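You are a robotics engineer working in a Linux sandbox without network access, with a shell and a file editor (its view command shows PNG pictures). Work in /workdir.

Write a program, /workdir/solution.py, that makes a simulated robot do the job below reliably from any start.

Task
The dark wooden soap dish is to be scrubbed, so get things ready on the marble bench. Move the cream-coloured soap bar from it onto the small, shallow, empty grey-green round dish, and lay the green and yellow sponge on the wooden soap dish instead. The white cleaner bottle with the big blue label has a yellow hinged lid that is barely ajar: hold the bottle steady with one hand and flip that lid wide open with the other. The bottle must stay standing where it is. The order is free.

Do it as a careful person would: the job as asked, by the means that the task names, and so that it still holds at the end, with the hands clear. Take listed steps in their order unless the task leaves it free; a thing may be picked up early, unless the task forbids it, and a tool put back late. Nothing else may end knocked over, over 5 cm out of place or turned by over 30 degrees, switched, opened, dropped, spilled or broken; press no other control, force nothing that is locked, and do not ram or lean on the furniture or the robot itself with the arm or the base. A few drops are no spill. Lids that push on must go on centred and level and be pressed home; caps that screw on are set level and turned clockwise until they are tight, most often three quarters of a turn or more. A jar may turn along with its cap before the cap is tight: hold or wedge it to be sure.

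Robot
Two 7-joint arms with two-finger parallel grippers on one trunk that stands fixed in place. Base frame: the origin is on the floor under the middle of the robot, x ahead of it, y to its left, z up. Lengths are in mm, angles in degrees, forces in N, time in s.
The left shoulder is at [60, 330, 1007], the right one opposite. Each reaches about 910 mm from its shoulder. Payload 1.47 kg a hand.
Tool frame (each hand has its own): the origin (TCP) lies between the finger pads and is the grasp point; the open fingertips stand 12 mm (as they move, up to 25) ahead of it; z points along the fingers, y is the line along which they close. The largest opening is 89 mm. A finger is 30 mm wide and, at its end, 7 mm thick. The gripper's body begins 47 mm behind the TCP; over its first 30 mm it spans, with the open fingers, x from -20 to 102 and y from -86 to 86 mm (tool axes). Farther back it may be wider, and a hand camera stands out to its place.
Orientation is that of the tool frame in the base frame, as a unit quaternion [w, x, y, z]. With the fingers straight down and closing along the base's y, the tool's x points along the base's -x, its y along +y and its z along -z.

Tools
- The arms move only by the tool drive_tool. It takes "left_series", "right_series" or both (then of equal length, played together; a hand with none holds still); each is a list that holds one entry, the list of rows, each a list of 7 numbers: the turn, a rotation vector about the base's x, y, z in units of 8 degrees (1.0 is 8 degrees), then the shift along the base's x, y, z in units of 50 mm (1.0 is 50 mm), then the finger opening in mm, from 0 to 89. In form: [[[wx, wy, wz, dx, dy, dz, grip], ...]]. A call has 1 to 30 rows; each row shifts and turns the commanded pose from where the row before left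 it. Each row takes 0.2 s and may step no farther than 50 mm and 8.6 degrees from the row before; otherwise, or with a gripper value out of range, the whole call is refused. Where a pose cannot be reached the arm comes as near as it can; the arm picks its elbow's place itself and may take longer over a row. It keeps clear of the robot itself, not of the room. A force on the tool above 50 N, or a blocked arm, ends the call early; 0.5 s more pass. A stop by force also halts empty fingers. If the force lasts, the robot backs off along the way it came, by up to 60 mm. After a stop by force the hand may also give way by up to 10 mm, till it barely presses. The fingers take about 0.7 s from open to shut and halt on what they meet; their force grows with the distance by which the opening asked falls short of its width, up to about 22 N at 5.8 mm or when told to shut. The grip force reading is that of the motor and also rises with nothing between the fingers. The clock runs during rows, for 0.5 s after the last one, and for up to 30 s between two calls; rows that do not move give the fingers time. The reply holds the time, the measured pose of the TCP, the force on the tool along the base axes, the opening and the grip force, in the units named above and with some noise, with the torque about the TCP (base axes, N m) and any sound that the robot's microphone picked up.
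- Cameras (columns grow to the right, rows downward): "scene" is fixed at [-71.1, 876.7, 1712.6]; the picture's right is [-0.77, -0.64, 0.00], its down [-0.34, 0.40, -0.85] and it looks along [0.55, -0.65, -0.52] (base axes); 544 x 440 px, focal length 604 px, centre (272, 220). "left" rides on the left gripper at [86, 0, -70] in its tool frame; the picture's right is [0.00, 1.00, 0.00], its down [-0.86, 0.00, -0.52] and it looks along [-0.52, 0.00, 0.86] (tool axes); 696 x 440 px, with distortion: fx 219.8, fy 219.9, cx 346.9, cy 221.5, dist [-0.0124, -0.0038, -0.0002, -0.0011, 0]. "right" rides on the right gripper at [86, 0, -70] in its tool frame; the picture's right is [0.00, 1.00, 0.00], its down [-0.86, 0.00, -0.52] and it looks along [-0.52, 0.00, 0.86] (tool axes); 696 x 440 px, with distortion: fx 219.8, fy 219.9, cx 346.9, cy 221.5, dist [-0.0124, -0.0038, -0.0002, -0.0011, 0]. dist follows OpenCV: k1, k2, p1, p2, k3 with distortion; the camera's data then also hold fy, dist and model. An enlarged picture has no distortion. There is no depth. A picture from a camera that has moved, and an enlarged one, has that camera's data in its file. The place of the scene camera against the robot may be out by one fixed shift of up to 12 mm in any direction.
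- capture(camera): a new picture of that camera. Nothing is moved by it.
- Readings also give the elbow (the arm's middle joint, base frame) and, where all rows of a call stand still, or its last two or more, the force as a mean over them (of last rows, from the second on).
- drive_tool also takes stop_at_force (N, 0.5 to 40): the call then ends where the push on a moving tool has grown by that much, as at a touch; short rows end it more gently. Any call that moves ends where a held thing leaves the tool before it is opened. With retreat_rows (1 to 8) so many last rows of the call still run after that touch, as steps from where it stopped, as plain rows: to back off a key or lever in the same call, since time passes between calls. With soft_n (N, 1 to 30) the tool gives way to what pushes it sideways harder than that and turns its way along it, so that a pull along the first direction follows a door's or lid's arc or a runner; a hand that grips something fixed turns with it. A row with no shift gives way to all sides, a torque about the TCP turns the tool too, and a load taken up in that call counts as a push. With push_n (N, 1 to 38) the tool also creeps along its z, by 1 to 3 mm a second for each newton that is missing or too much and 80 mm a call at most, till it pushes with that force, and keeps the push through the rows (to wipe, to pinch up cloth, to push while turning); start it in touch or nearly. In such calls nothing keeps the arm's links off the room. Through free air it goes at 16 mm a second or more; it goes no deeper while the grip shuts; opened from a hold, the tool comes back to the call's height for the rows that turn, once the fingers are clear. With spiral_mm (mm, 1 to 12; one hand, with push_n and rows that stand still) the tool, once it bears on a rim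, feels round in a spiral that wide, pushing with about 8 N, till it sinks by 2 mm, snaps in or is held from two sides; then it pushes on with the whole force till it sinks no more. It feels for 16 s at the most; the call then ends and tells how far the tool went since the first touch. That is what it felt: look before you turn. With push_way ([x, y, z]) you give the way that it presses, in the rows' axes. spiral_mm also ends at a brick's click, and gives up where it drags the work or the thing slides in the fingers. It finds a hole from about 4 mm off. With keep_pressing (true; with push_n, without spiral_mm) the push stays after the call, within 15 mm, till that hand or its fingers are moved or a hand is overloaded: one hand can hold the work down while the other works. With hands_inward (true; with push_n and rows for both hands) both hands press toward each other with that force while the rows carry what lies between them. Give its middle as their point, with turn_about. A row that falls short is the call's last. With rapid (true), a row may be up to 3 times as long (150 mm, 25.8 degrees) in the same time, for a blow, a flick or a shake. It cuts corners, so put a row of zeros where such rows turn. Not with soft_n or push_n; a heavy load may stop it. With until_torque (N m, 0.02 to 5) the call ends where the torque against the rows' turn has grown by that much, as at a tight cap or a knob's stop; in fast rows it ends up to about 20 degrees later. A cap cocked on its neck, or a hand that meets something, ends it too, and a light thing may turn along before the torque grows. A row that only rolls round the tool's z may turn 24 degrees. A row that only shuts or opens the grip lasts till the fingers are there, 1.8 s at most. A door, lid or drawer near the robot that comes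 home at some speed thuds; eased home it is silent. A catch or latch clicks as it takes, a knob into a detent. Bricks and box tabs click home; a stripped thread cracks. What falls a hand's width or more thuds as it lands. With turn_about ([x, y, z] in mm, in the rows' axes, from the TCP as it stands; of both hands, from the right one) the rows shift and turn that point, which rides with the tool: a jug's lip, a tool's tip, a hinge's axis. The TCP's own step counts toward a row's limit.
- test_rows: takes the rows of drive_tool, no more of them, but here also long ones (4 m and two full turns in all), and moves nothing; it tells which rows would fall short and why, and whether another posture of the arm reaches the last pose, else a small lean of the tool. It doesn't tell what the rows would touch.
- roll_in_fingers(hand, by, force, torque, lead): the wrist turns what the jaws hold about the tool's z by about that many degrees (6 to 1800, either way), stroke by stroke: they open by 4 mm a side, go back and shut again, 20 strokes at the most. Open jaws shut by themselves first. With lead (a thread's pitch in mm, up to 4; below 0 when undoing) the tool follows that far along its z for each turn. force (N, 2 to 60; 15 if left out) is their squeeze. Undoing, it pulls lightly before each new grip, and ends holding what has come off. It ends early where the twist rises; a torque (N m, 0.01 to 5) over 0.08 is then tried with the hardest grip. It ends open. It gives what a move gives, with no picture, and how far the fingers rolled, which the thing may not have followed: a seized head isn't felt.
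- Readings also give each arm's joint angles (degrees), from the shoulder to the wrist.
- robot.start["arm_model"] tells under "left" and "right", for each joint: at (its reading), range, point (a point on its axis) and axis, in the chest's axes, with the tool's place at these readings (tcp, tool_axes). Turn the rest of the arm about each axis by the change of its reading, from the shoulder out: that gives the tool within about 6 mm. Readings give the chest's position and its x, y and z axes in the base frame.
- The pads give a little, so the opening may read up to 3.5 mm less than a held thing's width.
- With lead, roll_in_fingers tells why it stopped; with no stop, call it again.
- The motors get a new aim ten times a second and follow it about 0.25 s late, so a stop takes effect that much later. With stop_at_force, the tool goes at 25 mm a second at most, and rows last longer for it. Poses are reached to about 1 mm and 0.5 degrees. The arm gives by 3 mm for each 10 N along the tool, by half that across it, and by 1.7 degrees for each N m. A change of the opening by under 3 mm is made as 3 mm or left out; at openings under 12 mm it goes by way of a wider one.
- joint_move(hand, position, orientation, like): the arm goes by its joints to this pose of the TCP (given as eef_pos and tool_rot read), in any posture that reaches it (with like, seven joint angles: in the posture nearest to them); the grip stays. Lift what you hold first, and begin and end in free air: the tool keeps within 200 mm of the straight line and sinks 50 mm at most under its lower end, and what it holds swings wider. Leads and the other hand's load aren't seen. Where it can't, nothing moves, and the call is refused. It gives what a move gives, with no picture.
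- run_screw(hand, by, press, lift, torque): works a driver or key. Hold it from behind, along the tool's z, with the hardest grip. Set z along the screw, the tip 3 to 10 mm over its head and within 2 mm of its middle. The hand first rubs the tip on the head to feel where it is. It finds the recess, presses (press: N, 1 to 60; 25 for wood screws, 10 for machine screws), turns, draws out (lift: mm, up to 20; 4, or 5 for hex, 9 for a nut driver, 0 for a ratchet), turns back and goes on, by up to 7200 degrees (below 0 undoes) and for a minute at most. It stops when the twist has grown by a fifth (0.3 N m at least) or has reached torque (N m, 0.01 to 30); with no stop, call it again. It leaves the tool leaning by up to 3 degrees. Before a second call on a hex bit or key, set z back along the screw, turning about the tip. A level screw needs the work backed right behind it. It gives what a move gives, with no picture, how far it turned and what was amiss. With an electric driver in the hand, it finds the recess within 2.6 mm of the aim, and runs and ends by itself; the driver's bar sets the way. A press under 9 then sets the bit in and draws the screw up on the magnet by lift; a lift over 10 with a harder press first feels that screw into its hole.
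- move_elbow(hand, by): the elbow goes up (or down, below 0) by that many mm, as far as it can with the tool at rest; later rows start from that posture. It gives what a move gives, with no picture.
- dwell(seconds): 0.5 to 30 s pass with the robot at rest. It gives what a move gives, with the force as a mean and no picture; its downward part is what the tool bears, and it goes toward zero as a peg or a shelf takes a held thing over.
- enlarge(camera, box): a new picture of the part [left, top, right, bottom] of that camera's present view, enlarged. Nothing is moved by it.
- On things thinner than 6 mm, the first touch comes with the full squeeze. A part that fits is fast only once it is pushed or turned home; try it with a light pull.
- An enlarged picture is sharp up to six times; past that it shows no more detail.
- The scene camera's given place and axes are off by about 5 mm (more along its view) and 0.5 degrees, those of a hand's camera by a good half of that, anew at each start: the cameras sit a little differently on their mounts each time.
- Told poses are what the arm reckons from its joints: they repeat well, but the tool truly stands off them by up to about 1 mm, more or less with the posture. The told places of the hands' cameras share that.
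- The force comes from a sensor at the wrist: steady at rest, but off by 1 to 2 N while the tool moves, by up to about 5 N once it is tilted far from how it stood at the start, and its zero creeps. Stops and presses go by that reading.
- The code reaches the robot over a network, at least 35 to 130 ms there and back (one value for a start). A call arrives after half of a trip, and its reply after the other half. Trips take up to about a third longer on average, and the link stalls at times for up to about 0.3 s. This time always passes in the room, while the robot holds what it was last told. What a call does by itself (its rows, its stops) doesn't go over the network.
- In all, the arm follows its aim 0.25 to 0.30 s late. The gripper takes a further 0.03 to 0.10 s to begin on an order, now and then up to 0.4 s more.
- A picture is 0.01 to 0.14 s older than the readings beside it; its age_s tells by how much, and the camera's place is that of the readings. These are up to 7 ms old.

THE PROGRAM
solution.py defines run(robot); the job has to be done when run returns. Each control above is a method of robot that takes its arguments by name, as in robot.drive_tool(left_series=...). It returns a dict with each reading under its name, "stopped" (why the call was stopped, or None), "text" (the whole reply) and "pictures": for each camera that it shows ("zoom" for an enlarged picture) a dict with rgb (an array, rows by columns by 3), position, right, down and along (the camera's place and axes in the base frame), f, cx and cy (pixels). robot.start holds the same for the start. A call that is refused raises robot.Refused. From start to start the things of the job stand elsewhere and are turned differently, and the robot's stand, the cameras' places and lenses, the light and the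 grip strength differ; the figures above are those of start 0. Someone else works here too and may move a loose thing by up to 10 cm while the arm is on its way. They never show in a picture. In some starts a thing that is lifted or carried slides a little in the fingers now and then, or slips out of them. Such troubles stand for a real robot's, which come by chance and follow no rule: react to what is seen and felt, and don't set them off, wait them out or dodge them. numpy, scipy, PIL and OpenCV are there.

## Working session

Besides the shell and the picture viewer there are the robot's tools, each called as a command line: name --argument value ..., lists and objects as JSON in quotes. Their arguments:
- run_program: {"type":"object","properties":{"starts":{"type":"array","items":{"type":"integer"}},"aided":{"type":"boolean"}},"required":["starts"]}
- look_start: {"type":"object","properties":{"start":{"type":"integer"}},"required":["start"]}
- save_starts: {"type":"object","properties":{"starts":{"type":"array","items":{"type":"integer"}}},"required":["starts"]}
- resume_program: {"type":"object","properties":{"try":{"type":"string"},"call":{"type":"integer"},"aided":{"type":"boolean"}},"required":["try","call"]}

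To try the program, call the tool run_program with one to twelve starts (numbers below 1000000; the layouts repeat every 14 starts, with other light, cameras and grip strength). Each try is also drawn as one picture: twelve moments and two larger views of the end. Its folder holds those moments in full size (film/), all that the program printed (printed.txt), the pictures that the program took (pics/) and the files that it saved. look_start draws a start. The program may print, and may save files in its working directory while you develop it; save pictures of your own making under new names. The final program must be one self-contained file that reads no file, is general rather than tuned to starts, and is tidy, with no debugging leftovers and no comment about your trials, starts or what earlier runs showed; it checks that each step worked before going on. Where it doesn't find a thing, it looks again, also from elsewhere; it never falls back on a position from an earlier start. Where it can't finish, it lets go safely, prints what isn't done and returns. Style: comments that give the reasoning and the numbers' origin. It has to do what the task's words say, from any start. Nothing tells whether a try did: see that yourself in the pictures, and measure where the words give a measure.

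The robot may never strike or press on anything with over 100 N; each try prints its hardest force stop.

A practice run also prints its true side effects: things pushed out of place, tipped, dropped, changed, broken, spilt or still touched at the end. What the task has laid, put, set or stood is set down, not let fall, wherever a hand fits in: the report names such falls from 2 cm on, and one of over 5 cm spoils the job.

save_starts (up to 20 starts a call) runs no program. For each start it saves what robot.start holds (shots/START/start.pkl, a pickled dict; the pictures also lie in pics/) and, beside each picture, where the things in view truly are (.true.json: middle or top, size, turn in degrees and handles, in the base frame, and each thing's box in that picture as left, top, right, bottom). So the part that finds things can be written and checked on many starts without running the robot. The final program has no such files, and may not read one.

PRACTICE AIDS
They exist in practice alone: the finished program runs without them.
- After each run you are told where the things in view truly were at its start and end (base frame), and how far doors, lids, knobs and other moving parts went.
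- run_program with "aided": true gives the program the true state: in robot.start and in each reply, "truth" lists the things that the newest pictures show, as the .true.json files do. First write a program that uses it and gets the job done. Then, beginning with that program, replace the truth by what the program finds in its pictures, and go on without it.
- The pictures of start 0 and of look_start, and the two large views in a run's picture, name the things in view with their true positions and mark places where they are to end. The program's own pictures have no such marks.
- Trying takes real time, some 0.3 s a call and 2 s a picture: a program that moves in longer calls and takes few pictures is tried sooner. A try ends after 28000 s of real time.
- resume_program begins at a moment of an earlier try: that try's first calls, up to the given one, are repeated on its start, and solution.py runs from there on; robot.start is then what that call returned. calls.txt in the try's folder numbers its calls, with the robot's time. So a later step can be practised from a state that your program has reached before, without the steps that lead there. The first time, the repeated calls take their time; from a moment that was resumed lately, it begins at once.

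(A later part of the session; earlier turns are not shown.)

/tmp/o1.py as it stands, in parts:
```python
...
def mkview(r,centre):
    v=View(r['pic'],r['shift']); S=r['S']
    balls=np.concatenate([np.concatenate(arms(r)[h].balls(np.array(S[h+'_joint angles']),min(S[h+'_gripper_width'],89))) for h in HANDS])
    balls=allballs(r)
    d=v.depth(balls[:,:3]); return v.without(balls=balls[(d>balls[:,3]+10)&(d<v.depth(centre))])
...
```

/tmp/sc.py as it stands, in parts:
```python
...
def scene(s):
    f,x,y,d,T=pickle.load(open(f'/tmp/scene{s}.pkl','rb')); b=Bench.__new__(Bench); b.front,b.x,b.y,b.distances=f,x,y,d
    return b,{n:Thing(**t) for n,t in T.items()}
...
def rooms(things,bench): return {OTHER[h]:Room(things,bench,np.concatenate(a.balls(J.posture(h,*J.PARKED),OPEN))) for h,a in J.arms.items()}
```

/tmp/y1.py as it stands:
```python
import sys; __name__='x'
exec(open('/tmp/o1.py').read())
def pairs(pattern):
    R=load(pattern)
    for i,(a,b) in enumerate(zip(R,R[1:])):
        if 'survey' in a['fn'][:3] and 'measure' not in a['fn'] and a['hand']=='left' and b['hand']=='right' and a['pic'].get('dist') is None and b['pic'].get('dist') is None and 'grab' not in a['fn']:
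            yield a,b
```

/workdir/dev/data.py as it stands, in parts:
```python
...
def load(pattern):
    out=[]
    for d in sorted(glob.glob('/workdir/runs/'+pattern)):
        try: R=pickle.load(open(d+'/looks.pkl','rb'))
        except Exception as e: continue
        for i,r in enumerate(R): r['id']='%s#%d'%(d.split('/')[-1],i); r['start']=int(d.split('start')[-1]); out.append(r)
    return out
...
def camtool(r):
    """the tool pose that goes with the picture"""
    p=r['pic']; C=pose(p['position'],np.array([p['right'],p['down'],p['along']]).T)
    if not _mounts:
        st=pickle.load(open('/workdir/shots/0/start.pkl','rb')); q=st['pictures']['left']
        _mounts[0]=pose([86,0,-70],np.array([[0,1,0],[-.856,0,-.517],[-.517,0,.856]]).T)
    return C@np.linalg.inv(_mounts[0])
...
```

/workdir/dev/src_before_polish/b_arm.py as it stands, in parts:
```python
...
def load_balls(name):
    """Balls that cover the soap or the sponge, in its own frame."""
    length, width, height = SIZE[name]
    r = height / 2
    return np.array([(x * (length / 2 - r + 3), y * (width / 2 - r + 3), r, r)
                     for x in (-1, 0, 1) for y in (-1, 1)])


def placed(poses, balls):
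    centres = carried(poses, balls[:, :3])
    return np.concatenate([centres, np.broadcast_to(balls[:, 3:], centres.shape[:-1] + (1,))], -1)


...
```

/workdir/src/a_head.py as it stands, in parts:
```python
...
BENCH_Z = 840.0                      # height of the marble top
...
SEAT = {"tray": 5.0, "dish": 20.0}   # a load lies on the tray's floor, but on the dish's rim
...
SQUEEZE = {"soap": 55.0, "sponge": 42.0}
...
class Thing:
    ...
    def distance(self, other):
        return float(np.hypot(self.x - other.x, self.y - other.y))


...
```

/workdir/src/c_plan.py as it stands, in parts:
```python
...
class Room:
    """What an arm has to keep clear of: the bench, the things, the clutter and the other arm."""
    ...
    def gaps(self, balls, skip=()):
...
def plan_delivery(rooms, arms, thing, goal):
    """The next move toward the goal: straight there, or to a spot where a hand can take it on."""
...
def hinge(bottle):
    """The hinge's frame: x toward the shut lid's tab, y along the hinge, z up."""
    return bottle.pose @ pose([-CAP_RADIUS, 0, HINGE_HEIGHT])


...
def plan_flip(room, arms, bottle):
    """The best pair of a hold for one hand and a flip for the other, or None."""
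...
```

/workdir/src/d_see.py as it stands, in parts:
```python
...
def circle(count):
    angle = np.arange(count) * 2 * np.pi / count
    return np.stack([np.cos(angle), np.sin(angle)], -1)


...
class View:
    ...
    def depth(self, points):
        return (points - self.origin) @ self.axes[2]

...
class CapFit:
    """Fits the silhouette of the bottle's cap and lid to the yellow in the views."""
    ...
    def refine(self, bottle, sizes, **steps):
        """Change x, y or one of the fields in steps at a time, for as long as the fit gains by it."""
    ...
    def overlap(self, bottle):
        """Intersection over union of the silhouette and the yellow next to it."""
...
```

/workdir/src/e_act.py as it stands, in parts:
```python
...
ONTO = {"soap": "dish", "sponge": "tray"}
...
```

run_program --starts '[222,223,31416,27183,141421,173205,223606,577215,693147,866025,918273,444448]'

```text
start 222: the program ran to its end; ended at 230 s after 159 calls; force stops 0; side effects: none; picture: runs/036_start222/film.png
truly, at the start (base frame, mm): soap bar middle [680.0, -200.0, 862.0], turned 0.0 degrees; trinket dish middle [828.0, -280.0, 850.0], turned -12.0 degrees; sponge middle [732.0, 320.0, 856.0]; soap dish middle [680.0, -200.0, 845.0], turned 0.0 degrees; cream cleaner middle [676.0, 87.0, 943.0], turned -82.0 degrees; cream cleaner flip lid middle [678.0, 87.0, 1057.0], turned to 20.0 degrees (shut 0.0, open 150.0)
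truly, at the end (base frame, mm): soap bar middle [826.0, -279.0, 877.0], turned -38.0 degrees; trinket dish middle [828.0, -280.0, 850.0], turned -12.0 degrees; sponge middle [681.0, -201.0, 861.0]; soap dish middle [680.0, -200.0, 845.0], turned 0.0 degrees; cream cleaner middle [676.0, 87.0, 943.0], turned -82.0 degrees; cream cleaner flip lid middle [715.0, 93.0, 1054.0], turned to 150.0 degrees (shut 0.0, open 150.0)
truly, parts that move: cream cleaner flip lid turns from 0 (shut) to 150 (open) degrees: 20 at the start, 19.9 to 150 on the way, 150 at the end; dial turns from 0 (shut) to 355 (open) degrees: 0 at the start, 0 to 0 on the way, 0 at the end; brush button slides from 0 (shut) to 2 (open) mm: -0 at the start, -0 to -0 on the way, -0 at the end; top middle drawer slides from 0 (shut) to 380 (open) mm: 0 at the start, 0 to 0 on the way, 0 at the end; top right drawer slides from 0 (shut) to 380 (open) mm: 0 at the start, 0 to 0 on the way, 0 at the end; steamer switch slides from 0 (shut) to 12 (open) mm: 0 at the start, 0 to 0 on the way, 0 at the end; lighter trigger slides from 0 (shut) to 5 (open) mm: -0 at the start, -0 to -0 on the way, -0 at the end; top left drawer slides from 0 (shut) to 380 (open) mm: 0 at the start, 0 to 0 on the way, 0 at the end
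Done: the soap and the sponge are in place and the lid is wide open.

start 223: the program ran to its end; ended at 196 s after 127 calls; force stops 0; side effects: none; picture: runs/036_start223/film.png
truly, at the start (base frame, mm): soap bar middle [630.0, -200.0, 862.0], turned 0.0 degrees; trinket dish middle [789.0, -261.0, 850.0], turned 160.0 degrees; sponge middle [727.0, 89.0, 856.0]; soap dish middle [630.0, -200.0, 845.0], turned 0.0 degrees; cream cleaner middle [571.0, 54.0, 943.0], turned 169.0 degrees; cream cleaner flip lid middle [571.0, 52.0, 1057.0], turned to 20.0 degrees (shut 0.0, open 150.0)
truly, at the end (base frame, mm): soap bar middle [785.0, -259.0, 877.0], turned 48.0 degrees; trinket dish middle [789.0, -261.0, 850.0], turned 160.0 degrees; sponge middle [627.0, -196.0, 863.0]; soap dish middle [630.0, -200.0, 845.0], turned 0.0 degrees; cream cleaner middle [571.0, 54.0, 943.0], turned 170.0 degrees; cream cleaner flip lid middle [564.0, 15.0, 1054.0], turned to 149.4 degrees (shut 0.0, open 150.0)
truly, parts that move: cream cleaner flip lid turns from 0 (shut) to 150 (open) degrees: 20 at the start, 19.9 to 149.4 on the way, 149.4 at the end; dial turns from 0 (shut) to 355 (open) degrees: 0 at the start, 0 to 0 on the way, 0 at the end; brush button slides from 0 (shut) to 2 (open) mm: -0 at the start, -0 to -0 on the way, -0 at the end; top middle drawer slides from 0 (shut) to 380 (open) mm: 0 at the start, 0 to 0 on the way, 0 at the end; top right drawer slides from 0 (shut) to 380 (open) mm: 0 at the start, 0 to 0 on the way, 0 at the end
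Done: the soap and the sponge are in place and the lid is wide open.

start 31416: the program ran to its end; ended at 292 s after 181 calls; force stops 0; side effects: none; picture: runs/036_start31416/film.png
truly, at the start (base frame, mm): soap bar middle [630.0, -200.0, 862.0], turned 0.0 degrees; trinket dish middle [760.0, -220.0, 850.0], turned 0.0 degrees; sponge middle [652.0, 312.0, 856.0]; soap dish middle [630.0, -200.0, 845.0], turned 0.0 degrees; cream cleaner middle [665.0, 6.0, 943.0], turned -136.0 degrees; cream cleaner flip lid middle [667.0, 4.0, 1057.0], turned to 20.0 degrees (shut 0.0, open 150.0)
truly, at the end (base frame, mm): soap bar middle [757.0, -219.0, 877.0], turned -11.0 degrees; trinket dish middle [761.0, -221.0, 850.0], turned -2.0 degrees; sponge middle [627.0, -199.0, 861.0]; soap dish middle [626.0, -199.0, 845.0], turned -3.0 degrees; cream cleaner middle [665.0, 6.0, 943.0], turned -137.0 degrees; cream cleaner flip lid middle [692.0, -23.0, 1054.0], turned to 150.0 degrees (shut 0.0, open 150.0)
truly, parts that move: cream cleaner flip lid turns from 0 (shut) to 150 (open) degrees: 20 at the start, 19.9 to 150 on the way, 150 at the end; dial turns from 0 (shut) to 355 (open) degrees: 0 at the start, 0 to 0 on the way, 0 at the end; brush button slides from 0 (shut) to 2 (open) mm: -0 at the start, -0 to -0 on the way, -0 at the end; top middle drawer slides from 0 (shut) to 380 (open) mm: 0 at the start, 0 to 0 on the way, 0 at the end; top right drawer slides from 0 (shut) to 380 (open) mm: 0 at the start, 0 to 0 on the way, 0 at the end; lighter trigger slides from 0 (shut) to 5 (open) mm: -0 at the start, -0 to -0 on the way, -0 at the end; top left drawer slides from 0 (shut) to 380 (open) mm: 0 at the start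, 0 to 0 on the way, 0 at the end
Looking again: the right hand did not finish its move (stopped in row 4 (right hand): the held thing left the tool; the commanded pose is now the measured one)
Looking again: the right hand did not finish its move (stopped in row 3 (right hand): the held thing left the tool; the commanded pose is now the measured one)
Done: the soap and the sponge are in place and the lid is wide open.

start 27183: the program ran to its end; ended at 216 s after 135 calls; force stops 0; side effects: none; picture: runs/036_start27183/film.png
truly, at the start (base frame, mm): soap bar middle [630.0, -150.0, 862.0], turned 0.0 degrees; trinket dish middle [807.0, -216.0, 850.0], turned -103.0 degrees; sponge middle [692.0, 352.0, 856.0]; soap dish middle [630.0, -150.0, 845.0], turned 0.0 degrees; cream cleaner middle [641.0, 188.0, 943.0], turned -31.0 degrees; cream cleaner flip lid middle [642.0, 190.0, 1057.0], turned to 20.0 degrees (shut 0.0, open 150.0)
truly, at the end (base frame, mm): soap bar middle [804.0, -213.0, 877.0], turned 65.0 degrees; trinket dish middle [807.0, -216.0, 850.0], turned -103.0 degrees; sponge middle [628.0, -149.0, 861.0]; soap dish middle [629.0, -150.0, 845.0], turned 0.0 degrees; cream cleaner middle [641.0, 188.0, 943.0], turned -31.0 degrees; cream cleaner flip lid middle [661.0, 222.0, 1054.0], turned to 150.0 degrees (shut 0.0, open 150.0)
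truly, parts that move: cream cleaner flip lid turns from 0 (shut) to 150 (open) degrees: 20 at the start, 19.9 to 150 on the way, 150 at the end; dial turns from 0 (shut) to 355 (open) degrees: 0 at the start, 0 to 0 on the way, 0 at the end; brush button slides from 0 (shut) to 2 (open) mm: -0 at the start, -0 to -0 on the way, -0 at the end; top middle drawer slides from 0 (shut) to 380 (open) mm: 0 at the start, 0 to 0 on the way, 0 at the end; top right drawer slides from 0 (shut) to 380 (open) mm: 0 at the start, 0 to 0 on the way, 0 at the end; lighter trigger slides from 0 (shut) to 5 (open) mm: -0 at the start, -0 to -0 on the way, -0 at the end; top left drawer slides from 0 (shut) to 380 (open) mm: 0 at the start, 0 to 0 on the way, 0 at the end
Done: the soap and the sponge are in place and the lid is wide open.

start 141421: the program ran to its end; ended at 176 s after 130 calls; force stops 0; side effects: none; picture: runs/036_start141421/film.png
truly, at the start (base frame, mm): soap bar middle [630.0, -200.0, 862.0], turned 0.0 degrees; trinket dish middle [761.0, -261.0, 850.0], turned 84.0 degrees; sponge middle [584.0, 247.0, 856.0]; soap dish middle [630.0, -200.0, 845.0], turned 0.0 degrees; cream cleaner middle [771.0, 13.0, 943.0], turned -64.0 degrees; cream cleaner flip lid middle [773.0, 14.0, 1057.0], turned to 20.0 degrees (shut 0.0, open 150.0)
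truly, at the end (base frame, mm): soap bar middle [765.0, -259.0, 877.0], turned -67.0 degrees; trinket dish middle [761.0, -261.0, 850.0], turned 84.0 degrees; sponge middle [633.0, -200.0, 861.0]; soap dish middle [630.0, -200.0, 845.0], turned 0.0 degrees; cream cleaner middle [771.0, 13.0, 943.0], turned -64.0 degrees; cream cleaner flip lid middle [807.0, 31.0, 1054.0], turned to 150.0 degrees (shut 0.0, open 150.0)
truly, parts that move: cream cleaner flip lid turns from 0 (shut) to 150 (open) degrees: 20 at the start, 19.9 to 150 on the way, 150 at the end; dial turns from 0 (shut) to 355 (open) degrees: 0 at the start, 0 to 0 on the way, 0 at the end; brush button slides from 0 (shut) to 2 (open) mm: -0 at the start, -0 to -0 on the way, -0 at the end; top middle drawer slides from 0 (shut) to 380 (open) mm: 0 at the start, 0 to 0 on the way, 0 at the end; top right drawer slides from 0 (shut) to 380 (open) mm: 0 at the start, 0 to 0 on the way, 0 at the end; top left drawer slides from 0 (shut) to 380 (open) mm: 0 at the start, 0 to 0 on the way, 0 at the end; lighter trigger slides from 0 (shut) to 5 (open) mm: -0 at the start, -0 to -0 on the way, -0 at the end
Done: the soap and the sponge are in place and the lid is wide open.

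start 173205: the program ran to its end; ended at 183 s after 135 calls; force stops 0; side effects: none; picture: runs/036_start173205/film.png
truly, at the start (base frame, mm): soap bar middle [630.0, -200.0, 862.0], turned 0.0 degrees; trinket dish middle [822.0, -271.0, 850.0], turned -101.0 degrees; sponge middle [674.0, 55.0, 856.0]; soap dish middle [630.0, -200.0, 845.0], turned 0.0 degrees; cream cleaner middle [691.0, -73.0, 943.0], turned 62.0 degrees; cream cleaner flip lid middle [689.0, -72.0, 1057.0], turned to 20.0 degrees (shut 0.0, open 150.0)
truly, at the end (base frame, mm): soap bar middle [829.0, -271.0, 877.0], turned -74.0 degrees; trinket dish middle [822.0, -271.0, 850.0], turned -101.0 degrees; sponge middle [632.0, -199.0, 861.0]; soap dish middle [630.0, -200.0, 845.0], turned 0.0 degrees; cream cleaner middle [691.0, -73.0, 943.0], turned 62.0 degrees; cream cleaner flip lid middle [657.0, -54.0, 1054.0], turned to 150.0 degrees (shut 0.0, open 150.0)
truly, parts that move: cream cleaner flip lid turns from 0 (shut) to 150 (open) degrees: 20 at the start, 19.9 to 150 on the way, 150 at the end; dial turns from 0 (shut) to 355 (open) degrees: 0 at the start, 0 to 0 on the way, 0 at the end; brush button slides from 0 (shut) to 2 (open) mm: -0 at the start, -0 to -0 on the way, -0 at the end; top middle drawer slides from 0 (shut) to 380 (open) mm: 0 at the start, 0 to 0 on the way, 0 at the end; top right drawer slides from 0 (shut) to 380 (open) mm: 0 at the start, 0 to 0 on the way, 0 at the end; steamer switch slides from 0 (shut) to 12 (open) mm: 0 at the start, 0 to 0 on the way, 0 at the end; second middle drawer slides from 0 (shut) to 380 (open) mm: 0 at the start, 0 to 0 on the way, 0 at the end
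Done: the soap and the sponge are in place and the lid is wide open.

start 223606: the program ran to its end; ended at 243 s after 165 calls; force stops 0; side effects: none; picture: runs/036_start223606/film.png
truly, at the start (base frame, mm): soap bar middle [680.0, -200.0, 862.0], turned 0.0 degrees; trinket dish middle [828.0, -280.0, 850.0], turned -12.0 degrees; sponge middle [732.0, 320.0, 856.0]; soap dish middle [680.0, -200.0, 845.0], turned 0.0 degrees; cream cleaner middle [676.0, 87.0, 943.0], turned -82.0 degrees; cream cleaner flip lid middle [678.0, 87.0, 1057.0], turned to 20.0 degrees (shut 0.0, open 150.0)
truly, at the end (base frame, mm): soap bar middle [829.0, -280.0, 877.0], turned -52.0 degrees; trinket dish middle [828.0, -280.0, 850.0], turned -12.0 degrees; sponge middle [678.0, -201.0, 861.0]; soap dish middle [680.0, -200.0, 845.0], turned 0.0 degrees; cream cleaner middle [676.0, 87.0, 943.0], turned -82.0 degrees; cream cleaner flip lid middle [715.0, 92.0, 1054.0], turned to 150.0 degrees (shut 0.0, open 150.0)
truly, parts that move: cream cleaner flip lid turns from 0 (shut) to 150 (open) degrees: 20 at the start, 19.9 to 150 on the way, 150 at the end; dial turns from 0 (shut) to 355 (open) degrees: 0 at the start, 0 to 0 on the way, 0 at the end; brush button slides from 0 (shut) to 2 (open) mm: -0 at the start, -0 to -0 on the way, -0 at the end; top middle drawer slides from 0 (shut) to 380 (open) mm: 0 at the start, 0 to 0 on the way, 0 at the end; top right drawer slides from 0 (shut) to 380 (open) mm: 0 at the start, 0 to 0 on the way, 0 at the end; steamer switch slides from 0 (shut) to 12 (open) mm: 0 at the start, 0 to 0 on the way, 0 at the end; lighter trigger slides from 0 (shut) to 5 (open) mm: -0 at the start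, -0 to -0 on the way, -0 at the end; top left drawer slides from 0 (shut) to 380 (open) mm: 0 at the start, 0 to 0 on the way, 0 at the end
Done: the soap and the sponge are in place and the lid is wide open.

start 577215: the program ran to its end; ended at 212 s after 134 calls; force stops 0; side effects: none; picture: runs/036_start577215/film.png
truly, at the start (base frame, mm): soap bar middle [630.0, -150.0, 862.0], turned 0.0 degrees; trinket dish middle [807.0, -216.0, 850.0], turned -103.0 degrees; sponge middle [692.0, 352.0, 856.0]; soap dish middle [630.0, -150.0, 845.0], turned 0.0 degrees; cream cleaner middle [641.0, 188.0, 943.0], turned -31.0 degrees; cream cleaner flip lid middle [642.0, 190.0, 1057.0], turned to 20.0 degrees (shut 0.0, open 150.0)
truly, at the end (base frame, mm): soap bar middle [810.0, -219.0, 877.0], turned -90.0 degrees; trinket dish middle [807.0, -216.0, 850.0], turned -103.0 degrees; sponge middle [632.0, -151.0, 861.0]; soap dish middle [630.0, -150.0, 845.0], turned 0.0 degrees; cream cleaner middle [641.0, 188.0, 943.0], turned -31.0 degrees; cream cleaner flip lid middle [661.0, 222.0, 1054.0], turned to 150.0 degrees (shut 0.0, open 150.0)
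truly, parts that move: cream cleaner flip lid turns from 0 (shut) to 150 (open) degrees: 20 at the start, 19.9 to 150 on the way, 150 at the end; dial turns from 0 (shut) to 355 (open) degrees: 0 at the start, 0 to 0 on the way, 0 at the end; brush button slides from 0 (shut) to 2 (open) mm: -0 at the start, -0 to -0 on the way, -0 at the end; top middle drawer slides from 0 (shut) to 380 (open) mm: 0 at the start, 0 to 0 on the way, 0 at the end; top right drawer slides from 0 (shut) to 380 (open) mm: 0 at the start, 0 to 0 on the way, 0 at the end; lighter trigger slides from 0 (shut) to 5 (open) mm: -0 at the start, -0 to -0 on the way, -0 at the end; top left drawer slides from 0 (shut) to 380 (open) mm: 0 at the start, 0 to 0 on the way, 0 at the end
Done: the soap and the sponge are in place and the lid is wide open.

start 693147: the program ran to its end; ended at 165 s after 128 calls; force stops 0; side effects: none; picture: runs/036_start693147/film.png
truly, at the start (base frame, mm): soap bar middle [630.0, -200.0, 862.0], turned 0.0 degrees; trinket dish middle [761.0, -261.0, 850.0], turned 84.0 degrees; sponge middle [584.0, 247.0, 856.0]; soap dish middle [630.0, -200.0, 845.0], turned 0.0 degrees; cream cleaner middle [771.0, 13.0, 943.0], turned -64.0 degrees; cream cleaner flip lid middle [773.0, 14.0, 1057.0], turned to 20.0 degrees (shut 0.0, open 150.0)
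truly, at the end (base frame, mm): soap bar middle [760.0, -262.0, 877.0], turned 50.0 degrees; trinket dish middle [761.0, -261.0, 850.0], turned 84.0 degrees; sponge middle [629.0, -201.0, 861.0]; soap dish middle [630.0, -200.0, 845.0], turned 0.0 degrees; cream cleaner middle [771.0, 13.0, 943.0], turned -64.0 degrees; cream cleaner flip lid middle [806.0, 31.0, 1054.0], turned to 150.0 degrees (shut 0.0, open 150.0)
truly, parts that move: cream cleaner flip lid turns from 0 (shut) to 150 (open) degrees: 20 at the start, 19.9 to 150 on the way, 150 at the end; dial turns from 0 (shut) to 355 (open) degrees: 0 at the start, 0 to 0 on the way, 0 at the end; brush button slides from 0 (shut) to 2 (open) mm: -0 at the start, -0 to -0 on the way, -0 at the end; top middle drawer slides from 0 (shut) to 380 (open) mm: 0 at the start, 0 to 0 on the way, 0 at the end; top right drawer slides from 0 (shut) to 380 (open) mm: 0 at the start, 0 to 0 on the way, 0 at the end; top left drawer slides from 0 (shut) to 380 (open) mm: 0 at the start, 0 to 0 on the way, 0 at the end; lighter trigger slides from 0 (shut) to 5 (open) mm: -0 at the start, -0 to -0 on the way, -0 at the end
Done: the soap and the sponge are in place and the lid is wide open.

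start 866025: the program ran to its end; ended at 186 s after 127 calls; force stops 0; side effects: none; picture: runs/036_start866025/film.png
truly, at the start (base frame, mm): soap bar middle [630.0, -200.0, 862.0], turned 0.0 degrees; trinket dish middle [789.0, -261.0, 850.0], turned 160.0 degrees; sponge middle [727.0, 89.0, 856.0]; soap dish middle [630.0, -200.0, 845.0], turned 0.0 degrees; cream cleaner middle [571.0, 54.0, 943.0], turned 169.0 degrees; cream cleaner flip lid middle [571.0, 52.0, 1057.0], turned to 20.0 degrees (shut 0.0, open 150.0)
truly, at the end (base frame, mm): soap bar middle [792.0, -262.0, 877.0], turned 48.0 degrees; trinket dish middle [789.0, -261.0, 850.0], turned 160.0 degrees; sponge middle [633.0, -200.0, 861.0]; soap dish middle [630.0, -200.0, 845.0], turned 0.0 degrees; cream cleaner middle [571.0, 54.0, 943.0], turned 169.0 degrees; cream cleaner flip lid middle [564.0, 16.0, 1054.0], turned to 149.7 degrees (shut 0.0, open 150.0)
truly, parts that move: cream cleaner flip lid turns from 0 (shut) to 150 (open) degrees: 20 at the start, 19.9 to 149.7 on the way, 149.7 at the end; dial turns from 0 (shut) to 355 (open) degrees: 0 at the start, 0 to 0 on the way, 0 at the end; brush button slides from 0 (shut) to 2 (open) mm: -0 at the start, -0 to -0 on the way, -0 at the end; top middle drawer slides from 0 (shut) to 380 (open) mm: 0 at the start, 0 to 0 on the way, 0 at the end; top right drawer slides from 0 (shut) to 380 (open) mm: 0 at the start, 0 to 0 on the way, 0 at the end
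Done: the soap and the sponge are in place and the lid is wide open.

start 918273: the program ran to its end; ended at 198 s after 134 calls; force stops 0; side effects: none; picture: runs/036_start918273/film.png
truly, at the start (base frame, mm): soap bar middle [630.0, -200.0, 862.0], turned 0.0 degrees; trinket dish middle [789.0, -261.0, 850.0], turned 160.0 degrees; sponge middle [727.0, 89.0, 856.0]; soap dish middle [630.0, -200.0, 845.0], turned 0.0 degrees; cream cleaner middle [571.0, 54.0, 943.0], turned 169.0 degrees; cream cleaner flip lid middle [571.0, 52.0, 1057.0], turned to 20.0 degrees (shut 0.0, open 150.0)
truly, at the end (base frame, mm): soap bar middle [789.0, -259.0, 877.0], turned -58.0 degrees; trinket dish middle [789.0, -261.0, 850.0], turned 160.0 degrees; sponge middle [629.0, -198.0, 863.0]; soap dish middle [630.0, -200.0, 845.0], turned 0.0 degrees; cream cleaner middle [571.0, 54.0, 943.0], turned 169.0 degrees; cream cleaner flip lid middle [564.0, 15.0, 1054.0], turned to 150.0 degrees (shut 0.0, open 150.0)
truly, parts that move: cream cleaner flip lid turns from 0 (shut) to 150 (open) degrees: 20 at the start, 19.9 to 150 on the way, 150 at the end; lighter trigger slides from 0 (shut) to 5 (open) mm: -0 at the start, -0 to -0 on the way, -0 at the end; dial turns from 0 (shut) to 355 (open) degrees: 0 at the start, 0 to 0 on the way, 0 at the end; brush button slides from 0 (shut) to 2 (open) mm: -0 at the start, -0 to -0 on the way, -0 at the end; top middle drawer slides from 0 (shut) to 380 (open) mm: 0 at the start, 0 to 0 on the way, 0 at the end; top right drawer slides from 0 (shut) to 380 (open) mm: 0 at the start, 0 to 0 on the way, 0 at the end
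Done: the soap and the sponge are in place and the lid is wide open.

start 444448: the program ran to its end; ended at 232 s after 157 calls; force stops 0; side effects: none; picture: runs/036_start444448/film.png
truly, at the start (base frame, mm): soap bar middle [630.0, -200.0, 862.0], turned 0.0 degrees; trinket dish middle [760.0, -220.0, 850.0], turned 0.0 degrees; sponge middle [799.0, 246.0, 856.0]; soap dish middle [630.0, -200.0, 845.0], turned 0.0 degrees; cream cleaner middle [568.0, 111.0, 943.0], turned -9.0 degrees; cream cleaner flip lid middle [568.0, 113.0, 1057.0], turned to 20.0 degrees (shut 0.0, open 150.0)
truly, at the end (base frame, mm): soap bar middle [762.0, -222.0, 877.0], turned -60.0 degrees; trinket dish middle [760.0, -220.0, 850.0], turned 0.0 degrees; sponge middle [632.0, -203.0, 863.0]; soap dish middle [630.0, -200.0, 845.0], turned 0.0 degrees; cream cleaner middle [568.0, 111.0, 943.0], turned -9.0 degrees; cream cleaner flip lid middle [574.0, 150.0, 1054.0], turned to 150.0 degrees (shut 0.0, open 150.0)
truly, parts that move: cream cleaner flip lid turns from 0 (shut) to 150 (open) degrees: 20 at the start, 19.9 to 150 on the way, 150 at the end; lighter trigger slides from 0 (shut) to 5 (open) mm: -0 at the start, -0 to -0 on the way, -0 at the end; dial turns from 0 (shut) to 355 (open) degrees: 0 at the start, 0 to 0 on the way, 0 at the end; brush button slides from 0 (shut) to 2 (open) mm: -0 at the start, -0 to -0 on the way, -0 at the end; top middle drawer slides from 0 (shut) to 380 (open) mm: 0 at the start, 0 to 0 on the way, 0 at the end; top right drawer slides from 0 (shut) to 380 (open) mm: 0 at the start, 0 to 0 on the way, 0 at the end; top left drawer slides from 0 (shut) to 380 (open) mm: 0 at the start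, 0 to 0 on the way, 0 at the end
Done: the soap and the sponge are in place and the lid is wide open.
```

```bash
cd /workdir && grep -l "no clear way\|sponge has been moved\|soap has been moved\|Not done\|missed" runs/0{15,17,18,20,23,24,33,35,36}_*/printed.txt | while read f; do echo "$f: drops=$(grep -c 'test drop' $f) $(grep -v 'test drop' $f | cut -c1-70 | sort | uniq -c | tr -s ' ' | tr '\n' ';')"; done
```

```text
runs/015_start1/printed.txt: drops=0  7 Starting the step again: no way to move the sponge; 1 Starting the step again: the sponge has been moved;
runs/018_start15/printed.txt: drops=0  1 Looking again: the fingers missed the sponge; 3 Looking again: the right hand ended 5 mm short (out of reach); 1 Looking again: the sponge slipped out; 1 Not done: the sponge is not on the wooden soap dish;
runs/018_start27/printed.txt: drops=0  1 Looking again: the right hand ended 1 mm short (stopped in row 4 (righ; 5 Looking again: there is no clear way for the sponge; 1 Not done: the sponge is not on the wooden soap dish;
runs/018_start8049/printed.txt: drops=0  1 Looking again: the right hand ended 5 mm short (out of reach); 4 Looking again: there is no clear way for the sponge; 1 Not done: the sponge is not on the wooden soap dish;
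runs/020_start33/printed.txt: drops=0  1 Looking again: the right hand ended 1 mm short (stopped in row 6 (righ; 1 Looking again: the soap has been moved; 5 Looking again: there is no clear way for the soap; 1 Not done: the soap is not on the round dish;
runs/023_start64/printed.txt: drops=2  1 Done: soap and sponge are in place and the lid is open.; 2 Looking again: the sponge has been moved;
runs/024_start72/printed.txt: drops=0  1 Looking again: the dish has been moved; 1 Not done: the sponge is not on the wooden soap dish;
```

```bash
cd /workdir && grep -l "scene%d\|scene{" /tmp/*.py | xargs ls -lt | head -5; f=$(grep -l "scene%d\|scene{" /tmp/*.py | xargs ls -t | head -1); cat $f
```

```text
-rw-r--r-- 1 agent agent  503 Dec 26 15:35 /tmp/sc.py
-rw-r--r-- 1 agent agent 1865 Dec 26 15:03 /tmp/p2.py
import sys; sys.path.insert(0,"/workdir")
exec(open('solution.py').read())
DEBUG=lambda *a:None
def scene(s):
    f,x,y,d,T=pickle.load(open(f'/tmp/scene{s}.pkl','rb')); b=Bench.__new__(Bench); b.front,b.x,b.y,b.distances=f,x,y,d
    return b,{n:Thing(**t) for n,t in T.items()}
class R: pass
r=R(); r.start=pickle.load(open('shots/0/start.pkl','rb')); J=Job(r)
def rooms(things,bench): return {OTHER[h]:Room(things,bench,np.concatenate(a.balls(J.posture(h,*J.PARKED),OPEN))) for h,a in J.arms.items()}
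```

run_program --starts '[15,27,33,8049]'

```text
start 15: the program ran to its end; ended at 263 s after 184 calls; force stops 0; side effects: none; picture: runs/037_start15/film.png
truly, at the start (base frame, mm): soap bar middle [680.0, -200.0, 862.0], turned 0.0 degrees; trinket dish middle [817.0, -279.0, 850.0], turned -10.0 degrees; sponge middle [671.0, 310.0, 856.0]; soap dish middle [680.0, -200.0, 845.0], turned 0.0 degrees; cream cleaner middle [702.0, 47.0, 943.0], turned -85.0 degrees; cream cleaner flip lid middle [704.0, 47.0, 1057.0], turned to 20.0 degrees (shut 0.0, open 150.0)
truly, at the end (base frame, mm): soap bar middle [815.0, -276.0, 877.0], turned -80.0 degrees; trinket dish middle [818.0, -280.0, 850.0], turned -10.0 degrees; sponge middle [679.0, -198.0, 863.0]; soap dish middle [679.0, -200.0, 845.0], turned -1.0 degrees; cream cleaner middle [702.0, 47.0, 943.0], turned -85.0 degrees; cream cleaner flip lid middle [741.0, 51.0, 1054.0], turned to 150.0 degrees (shut 0.0, open 150.0)
truly, parts that move: cream cleaner flip lid turns from 0 (shut) to 150 (open) degrees: 20 at the start, 19.9 to 150 on the way, 150 at the end; dial turns from 0 (shut) to 355 (open) degrees: 0 at the start, 0 to 0 on the way, 0 at the end; brush button slides from 0 (shut) to 2 (open) mm: -0 at the start, -0 to -0 on the way, -0 at the end; top middle drawer slides from 0 (shut) to 380 (open) mm: 0 at the start, 0 to 0 on the way, 0 at the end; top right drawer slides from 0 (shut) to 380 (open) mm: 0 at the start, 0 to 0 on the way, 0 at the end; lighter trigger slides from 0 (shut) to 5 (open) mm: -0 at the start, -0 to -0 on the way, -0 at the end; top left drawer slides from 0 (shut) to 380 (open) mm: 0 at the start, 0 to 0 on the way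, 0 at the end
Looking again: the right hand did not finish its move (stopped in row 5 (right hand): the held thing left the tool; the commanded pose is now the measured one)
Done: the soap and the sponge are in place and the lid is wide open.

start 27: the program ran to its end; ended at 229 s after 156 calls; force stops 0; side effects: none; picture: runs/037_start27/film.png
truly, at the start (base frame, mm): soap bar middle [630.0, -200.0, 862.0], turned 0.0 degrees; trinket dish middle [789.0, -261.0, 850.0], turned 160.0 degrees; sponge middle [727.0, 89.0, 856.0]; soap dish middle [630.0, -200.0, 845.0], turned 0.0 degrees; cream cleaner middle [571.0, 54.0, 943.0], turned 169.0 degrees; cream cleaner flip lid middle [571.0, 52.0, 1057.0], turned to 20.0 degrees (shut 0.0, open 150.0)
truly, at the end (base frame, mm): soap bar middle [789.0, -256.0, 877.0], turned -32.0 degrees; trinket dish middle [789.0, -261.0, 850.0], turned 160.0 degrees; sponge middle [629.0, -196.0, 863.0]; soap dish middle [630.0, -200.0, 845.0], turned 0.0 degrees; cream cleaner middle [571.0, 54.0, 943.0], turned 170.0 degrees; cream cleaner flip lid middle [564.0, 15.0, 1054.0], turned to 150.0 degrees (shut 0.0, open 150.0)
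truly, parts that move: cream cleaner flip lid turns from 0 (shut) to 150 (open) degrees: 20 at the start, 19.9 to 150 on the way, 150 at the end; dial turns from 0 (shut) to 355 (open) degrees: 0 at the start, 0 to 0 on the way, 0 at the end; brush button slides from 0 (shut) to 2 (open) mm: -0 at the start, -0 to -0 on the way, -0 at the end; top middle drawer slides from 0 (shut) to 380 (open) mm: 0 at the start, 0 to 0 on the way, 0 at the end; top right drawer slides from 0 (shut) to 380 (open) mm: 0 at the start, 0 to 0 on the way, 0 at the end
Looking again: the right hand did not finish its move (stopped in row 6 (right hand): the held thing left the tool; the commanded pose is now the measured one)
Done: the soap and the sponge are in place and the lid is wide open.

start 33: the program ran to its end; ended at 245 s after 162 calls; force stops 0; side effects: none; picture: runs/037_start33/film.png
truly, at the start (base frame, mm): soap bar middle [630.0, -200.0, 862.0], turned 0.0 degrees; trinket dish middle [819.0, -274.0, 850.0], turned 119.0 degrees; sponge middle [598.0, 82.0, 856.0]; soap dish middle [630.0, -200.0, 845.0], turned 0.0 degrees; cream cleaner middle [695.0, -80.0, 943.0], turned 71.0 degrees; cream cleaner flip lid middle [693.0, -79.0, 1057.0], turned to 20.0 degrees (shut 0.0, open 150.0)
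truly, at the end (base frame, mm): soap bar middle [822.0, -273.0, 877.0], turned -122.0 degrees; trinket dish middle [820.0, -276.0, 850.0], turned 121.0 degrees; sponge middle [632.0, -199.0, 861.0]; soap dish middle [630.0, -200.0, 845.0], turned 0.0 degrees; cream cleaner middle [695.0, -80.0, 943.0], turned 71.0 degrees; cream cleaner flip lid middle [658.0, -67.0, 1054.0], turned to 150.0 degrees (shut 0.0, open 150.0)
truly, parts that move: cream cleaner flip lid turns from 0 (shut) to 150 (open) degrees: 20 at the start, 19.9 to 150 on the way, 150 at the end; lighter trigger slides from 0 (shut) to 5 (open) mm: -0 at the start, -0 to -0 on the way, -0 at the end; dial turns from 0 (shut) to 355 (open) degrees: 0 at the start, 0 to 0 on the way, 0 at the end; brush button slides from 0 (shut) to 2 (open) mm: -0 at the start, -0 to -0 on the way, -0 at the end; top middle drawer slides from 0 (shut) to 380 (open) mm: 0 at the start, 0 to 0 on the way, 0 at the end; top right drawer slides from 0 (shut) to 380 (open) mm: 0 at the start, 0 to 0 on the way, 0 at the end; steamer switch slides from 0 (shut) to 12 (open) mm: 0 at the start, 0 to 0 on the way, 0 at the end; top left drawer slides from 0 (shut) to 380 (open) mm: 0 at the start, 0 to 0 on the way, 0 at the end
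Looking again: the right hand did not finish its move (stopped in row 4 (right hand): the held thing left the tool; the commanded pose is now the measured one)
Done: the soap and the sponge are in place and the lid is wide open.

start 8049: the program ran to its end; ended at 192 s after 134 calls; force stops 0; side effects: none; picture: runs/037_start8049/film.png
truly, at the start (base frame, mm): soap bar middle [630.0, -200.0, 862.0], turned 0.0 degrees; trinket dish middle [789.0, -261.0, 850.0], turned 160.0 degrees; sponge middle [727.0, 89.0, 856.0]; soap dish middle [630.0, -200.0, 845.0], turned 0.0 degrees; cream cleaner middle [571.0, 54.0, 943.0], turned 169.0 degrees; cream cleaner flip lid middle [571.0, 52.0, 1057.0], turned to 20.0 degrees (shut 0.0, open 150.0)
truly, at the end (base frame, mm): soap bar middle [792.0, -263.0, 877.0], turned 64.0 degrees; trinket dish middle [789.0, -261.0, 850.0], turned 160.0 degrees; sponge middle [632.0, -201.0, 861.0]; soap dish middle [630.0, -200.0, 845.0], turned 0.0 degrees; cream cleaner middle [571.0, 54.0, 943.0], turned 170.0 degrees; cream cleaner flip lid middle [564.0, 15.0, 1054.0], turned to 150.0 degrees (shut 0.0, open 150.0)
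truly, parts that move: cream cleaner flip lid turns from 0 (shut) to 150 (open) degrees: 20 at the start, 19.9 to 150 on the way, 150 at the end; lighter trigger slides from 0 (shut) to 5 (open) mm: -0 at the start, -0 to -0 on the way, -0 at the end; dial turns from 0 (shut) to 355 (open) degrees: 0 at the start, 0 to 0 on the way, 0 at the end; brush button slides from 0 (shut) to 2 (open) mm: -0 at the start, -0 to -0 on the way, -0 at the end; top middle drawer slides from 0 (shut) to 380 (open) mm: 0 at the start, 0 to 0 on the way, 0 at the end; top right drawer slides from 0 (shut) to 380 (open) mm: 0 at the start, 0 to 0 on the way, 0 at the end
Done: the soap and the sponge are in place and the lid is wide open.
```

```bash
cd /workdir && cat > /tmp/m1.py <<'E'
import pickle,sys,time
exec(open('/tmp/sc.py').read())
part=int(sys.argv[1]); rng=np.random.default_rng(part); t0=time.time(); n=bad=0; out=[]
def free(things,bench,t):
    if t.name=='bottle': balls=placed(t.pose,np.array([(0,y,z,24) for y in(-17,17) for z in(24,80,140)]))
    elif t.name in SQUEEZE: balls=placed(t.pose,load_balls(t.name))
    else: balls=placed(t.pose,np.array([(x,y,12,14) for x,y in circle(10)*30]))
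    return min(g for _,g in Room(things,bench).gaps(balls,(t.name,'bench','neck','lid')))>10 and t.x>bench.front+50
while time.time()-t0<float(sys.argv[2]):
    s=rng.integers(14); bench,T=scene(s); name=rng.choice(['sponge','dish','bottle','bottle','soap'])
    for _ in range(100):
        r,a=rng.uniform(40,100),rng.uniform(0,7); t=replace(T[name],x=T[name].x+r*np.cos(a),y=T[name].y+r*np.sin(a),z=BENCH_Z)
        if name!='dish': t.yaw+=rng.uniform(-20,20)
        if free(T,bench,t): break
    else: continue
    T[name]=t; T0={k:vars(v).copy() for k,v in T.items()}; fail=[]; todo=['soap','sponge','bottle']; costs=[]
    for step in todo:
        if step=='bottle':
            p=plan_flip(Room(T,bench),J.arms,T['bottle']); p=p and p[0]
        else:
            d=T[ONTO[step]]; seat=Thing(step,d.x,d.y,d.z+SEAT[d.name],d.yaw if d.name=='tray' else np.nan)
            for k in range(2):
                p=plan_delivery(rooms(T,bench),J.arms,T[step],seat)
                if p: break
            T[step]=replace(seat,yaw=p.goal.yaw if p and step=='soap' else d.yaw)
        if not p: fail.append(step)
        costs.append(round(p.cost,1) if p else None)
    n+=1; bad+=bool(fail); out.append((s,name,T0,fail,costs))
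    if fail: print('layout',s,name,'to',round(t.x),round(t.y),round(t.yaw),'FAIL',fail,costs,flush=True)
print(n,bad); pickle.dump(out,open('/tmp/m1_%d.pkl'%part,'wb'))
E
export OMP_NUM_THREADS=1 OPENBLAS_NUM_THREADS=1; (python /tmp/m1.py 0 480 > /tmp/m1a.txt 2>&1 & python /tmp/m1.py 1 480 > /tmp/m1b.txt 2>&1; wait); cat /tmp/m1a.txt /tmp/m1b.txt
```

```text
30 0
30 0
```

```bash
cd /workdir && cat > /tmp/m2.py <<'E'
import pickle,glob,numpy as np
n=0; starts=set()
for d in sorted(glob.glob('/workdir/runs/0*')):
    try: R=pickle.load(open(d+'/looks.pkl','rb'))
    except Exception: continue
    n+=1; starts.add(d.split('start')[-1]); last={}; 
    for r in R:
        if 'T' not in r or 'S' not in r: break
        S=r['S']
        for name,t in r['T'].items():
            if name not in('soap bar','sponge','trinket dish','soap dish','cream cleaner'): continue
            c=np.array(t['centre']); near=min(np.linalg.norm(np.array(S[h+'_eef_pos'])-c) for h in('left','right'))
            if name in last:
                c0,touched=last[name]
                if not touched and np.linalg.norm(c-c0)>15: print(d[-14:],name,c0,c,'t',S['t'],'near',round(near))
            last[name]=(c,near<85 or last.get(name,(0,False))[1])
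print(n,len(starts))
E
python /tmp/m2.py; grep -h "!! moved" runs/*/log.txt | python -c "
import sys,re,numpy as np
for l in sys.stdin:
    v=np.array([float(x) for x in re.findall(r'-?\d+\.\d+',l)]); d=np.linalg.norm(v[:3]-v[3:6])
    if d>12: print(l.strip(),round(d))
"
```

```text
94 72
!! moved soap bar [760.0, -221.0, 901.0] [761.0, -221.0, 877.0] 44.3 24
!! moved sponge [604.0, 185.0, 880.0] [602.0, 185.0, 856.0] 102.3 24
!! moved sponge [632.0, -197.0, 882.0] [631.0, -199.0, 861.0] 148.4 21
!! moved soap bar [816.0, -279.0, 898.0] [817.0, -279.0, 877.0] 43.1 21
!! moved sponge [569.0, 54.0, 880.0] [267.0, 62.0, 41.0] 83.0 892
!! moved soap bar [809.0, -270.0, 899.0] [810.0, -270.0, 877.0] 42.3 22
!! moved sponge [600.0, 50.0, 880.0] [600.0, 50.0, 856.0] 89.3 24
!! moved sponge [680.0, -249.0, 879.0] [680.0, -249.0, 861.0] 129.4 18
!! moved soap bar [824.0, -272.0, 899.0] [824.0, -273.0, 877.0] 44.3 22
!! moved sponge [630.0, -198.0, 881.0] [630.0, -200.0, 861.0] 102.2 20
!! moved soap bar [827.0, -280.0, 901.0] [828.0, -281.0, 877.0] 40.5 24
!! moved sponge [579.0, -37.0, 882.0] [579.0, -37.0, 856.0] 85.7 26
!! moved sponge [679.0, -201.0, 879.0] [680.0, -200.0, 861.0] 124.5 18
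!! moved soap bar [789.0, -261.0, 902.0] [789.0, -261.0, 877.0] 44.0 25
!! moved sponge [629.0, -198.0, 881.0] [629.0, -200.0, 861.0] 95.6 20
!! moved soap bar [782.0, -318.0, 896.0] [782.0, -317.0, 877.0] 42.9 19
!! moved sponge [585.0, 174.0, 880.0] [585.0, 174.0, 856.0] 90.0 24
!! moved sponge [630.0, -248.0, 881.0] [630.0, -249.0, 861.0] 141.4 20
!! moved soap bar [759.0, -220.0, 901.0] [760.0, -221.0, 877.0] 44.9 24
!! moved sponge [684.0, -6.0, 880.0] [684.0, -7.0, 856.0] 98.8 24
!! moved sponge [630.0, -199.0, 879.0] [630.0, -200.0, 861.0] 138.5 18
!! moved soap bar [819.0, -274.0, 903.0] [819.0, -274.0, 877.0] 45.5 26
!! moved sponge [630.0, -199.0, 879.0] [630.0, -199.0, 861.0] 89.6 18
!! moved soap bar [778.0, -81.0, 901.0] [779.0, -79.0, 877.0] 45.8 24
!! moved sponge [630.0, -1.0, 881.0] [630.0, 0.0, 861.0] 85.8 20
!! moved soap bar [762.0, -261.0, 901.0] [762.0, -261.0, 877.0] 48.3 24
!! moved sponge [629.0, -202.0, 881.0] [628.0, -201.0, 863.0] 86.3 18
!! moved soap bar [786.0, -259.0, 902.0] [787.0, -260.0, 877.0] 45.6 25
!! moved sponge [575.0, 185.0, 881.0] [576.0, 185.0, 856.0] 91.1 25
!! moved sponge [630.0, -198.0, 880.0] [630.0, -200.0, 861.0] 133.4 19
!! moved soap bar [805.0, -215.0, 902.0] [806.0, -217.0, 877.0] 44.6 25
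!! moved sponge [580.0, 56.0, 880.0] [579.0, 55.0, 856.0] 103.5 24
!! moved sponge [629.0, -149.0, 880.0] [630.0, -149.0, 861.0] 142.8 19
```

```bash
cd /workdir && cat > /tmp/h4.py <<'E'
exec(open('/tmp/y1.py').read())
rows=pickle.load(open('/tmp/holdpairs.pkl','rb')); res={}
for id,k,a,b,T,known in rows:
    T,known=Thing(**T),Thing(**known); top=hinge(known)[:3,3]
    views=[mkview(r,top) for r in (a,b)]; near=np.argmin([v.depth(top) for v in views])
    tool=camtool((a,b)[near]); line=tool[:2,1]/np.linalg.norm(tool[:2,1]); fw=np.array([line[1],-line[0]])*np.sign(tool[:2,2]@[line[1],-line[0]])
    for r in (10,20,35,60,90):
        for ang in np.radians(np.arange(0,360,30)):
            d=r*(np.cos(ang)*fw+np.sin(ang)*line); kn=replace(known,x=T.x+d[0],y=T.y+d[1])
            cap=CapFit(views,kn); f=cap.refine(kn,(8,4,2,1,.4),lid=3); ov=cap.overlap(f)
            accepted=ov>=0.45 and f.distance(kn)<=15; e=np.array([f.x-T.x,f.y-T.y])
            res.setdefault(r,[]).append((accepted,abs(e@line),abs(e@fw),ov))
            if accepted and f.distance(T)>10: print(id,k,'off',r,round(np.degrees(ang)),'lat %.0f along %.0f ov %.2f'%(e@line,e@fw,ov))
for r,v in res.items(): v=np.array(v); print(r,'accepted',v[:,0].mean().round(2))
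E
python /tmp/h4.py
```

```text
10 accepted 0.98
20 accepted 0.01
35 accepted 0.0
60 accepted 0.0
90 accepted 0.0
```

```bash
cd /workdir && python - <<'E'
import ast,re,collections
src=open('solution.py').read(); tree=ast.parse(src)
loads=collections.Counter(n.id for n in ast.walk(tree) if isinstance(n,ast.Name) and isinstance(n.ctx,ast.Load))
attrs=collections.Counter(n.attr for n in ast.walk(tree) if isinstance(n,ast.Attribute) and isinstance(n.ctx,ast.Load))
for n in ast.walk(tree):
    if isinstance(n,(ast.FunctionDef,ast.ClassDef)) and not n.name.startswith('__') and not loads[n.name] and not attrs[n.name]: print('unused def',n.name)
    if isinstance(n,ast.Attribute) and isinstance(n.ctx,ast.Store) and not attrs[n.attr]: print('unused attr',n.attr)
    if isinstance(n,(ast.Import,ast.ImportFrom)):
        for a in n.names:
            if not loads[a.asname or a.name]: print('unused import',a.name)
    if isinstance(n,ast.FunctionDef):
        l={m.id for m in ast.walk(n) if isinstance(m,ast.Name) and isinstance(m.ctx,ast.Load)}
        for m in ast.walk(n):
            if isinstance(m,ast.Name) and isinstance(m.ctx,ast.Store) and m.id not in l and m.id!='_': print('unused local',n.name,m.id)
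        for a in n.args.args:
            if a.arg not in l and a.arg!='self': print('unused arg',n.name,a.arg)
for n in tree.body:
    if isinstance(n,ast.Assign):
        for m in ast.walk(n):
            if isinstance(m,ast.Name) and isinstance(m.ctx,ast.Store) and not loads[m.id]: print('unused const',m.id)
print([l for l in src.splitlines() if re.search(r'\bopen\(|pickle|truth|trial run|earlier run|\bstart \d|TODO|print\(',l)])
E
cmp solution.py dev/final_v1.py && echo same; sed -n 1,16p solution.py; sed -n 945,972p solution.py
```

```text
unused def run
unused local check_dish seen
['            print("Looking again:", trouble)', '        print("Not done:", "; ".join(STEPS[name] for name in undone))', '        print("Done: the soap and the sponge are in place and the lid is wide open.")']
same
"""Soap onto the round dish, sponge onto the soap dish, and the cleaner's lid flipped open.

Lengths are in mm, angles in degrees, forces in N; poses are 4 x 4 matrices in the base frame.
"""
from copy import copy
from dataclasses import dataclass, replace

import cv2
import numpy as np
from scipy import ndimage
from scipy.spatial.transform import Rotation

HANDS = ("left", "right")
OTHER = {"left": "right", "right": "left"}
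SIDE = {"left": 1, "right": -1}

def fit_bottle(views, guess):
    """The bottle whose cap is near the guess, at any yaw and lid angle; None if no cap fits there."""
    cap, singly, fits = CapFit(views, guess), [CapFit([view], guess) for view in views], []

    def centred(bottle, sizes=(2, 1, 0.4)):
        """The bottle centred on the cap in each view by itself, which cancels that camera's error."""
        return [each.refine(bottle, sizes) for each in singly]

    def likeness(bottle):
        return sum(each.score(fit) for each, fit in zip(singly, centred(bottle)))

    for lid in (AJAR, 85.0, LID_STOP):
        starts = [cap.refine(replace(guess, yaw=yaw, lid=lid), (8, 4, 2)) for yaw in np.arange(0.0, 360, 30)]
        fits += [cap.refine(start, (2, 1, 0.4), yaw=4, lid=3) for start in sorted(starts, key=cap.score)[-3:]]
    bottle = max(fits, key=likeness)
    if bottle.lid < 60:
        # A lid that is nearly shut looks much the same from all sides. The labels' rims give the
        # yaw, and the lid's slope, weighted to about their range, helps to tell front from back.
        found = []
        for start in np.arange(0.0, 360, 30):
            places, yaws = centred(replace(bottle, yaw=start, lid=AJAR)), start + np.arange(-20.0, 21)
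            labels = ndimage.gaussian_filter1d(sum(label_support(*pair, yaws) for pair in zip(views, places)), 2)
            turned = replace(bottle, yaw=yaws[labels.argmax()], lid=AJAR)
            found.append((labels.max() + likeness(turned) / 10, turned.yaw))
        bottle = replace(bottle, yaw=max(found)[1])
    bottle = max((replace(bottle, lid=lid) for lid in np.arange(0, LID_STOP + 1, 5)), key=likeness)
    bottle = cap.refine(bottle, (4, 2, 1, 0.4))
    return bottle if cap.overlap(bottle) > 0.6 else None
```

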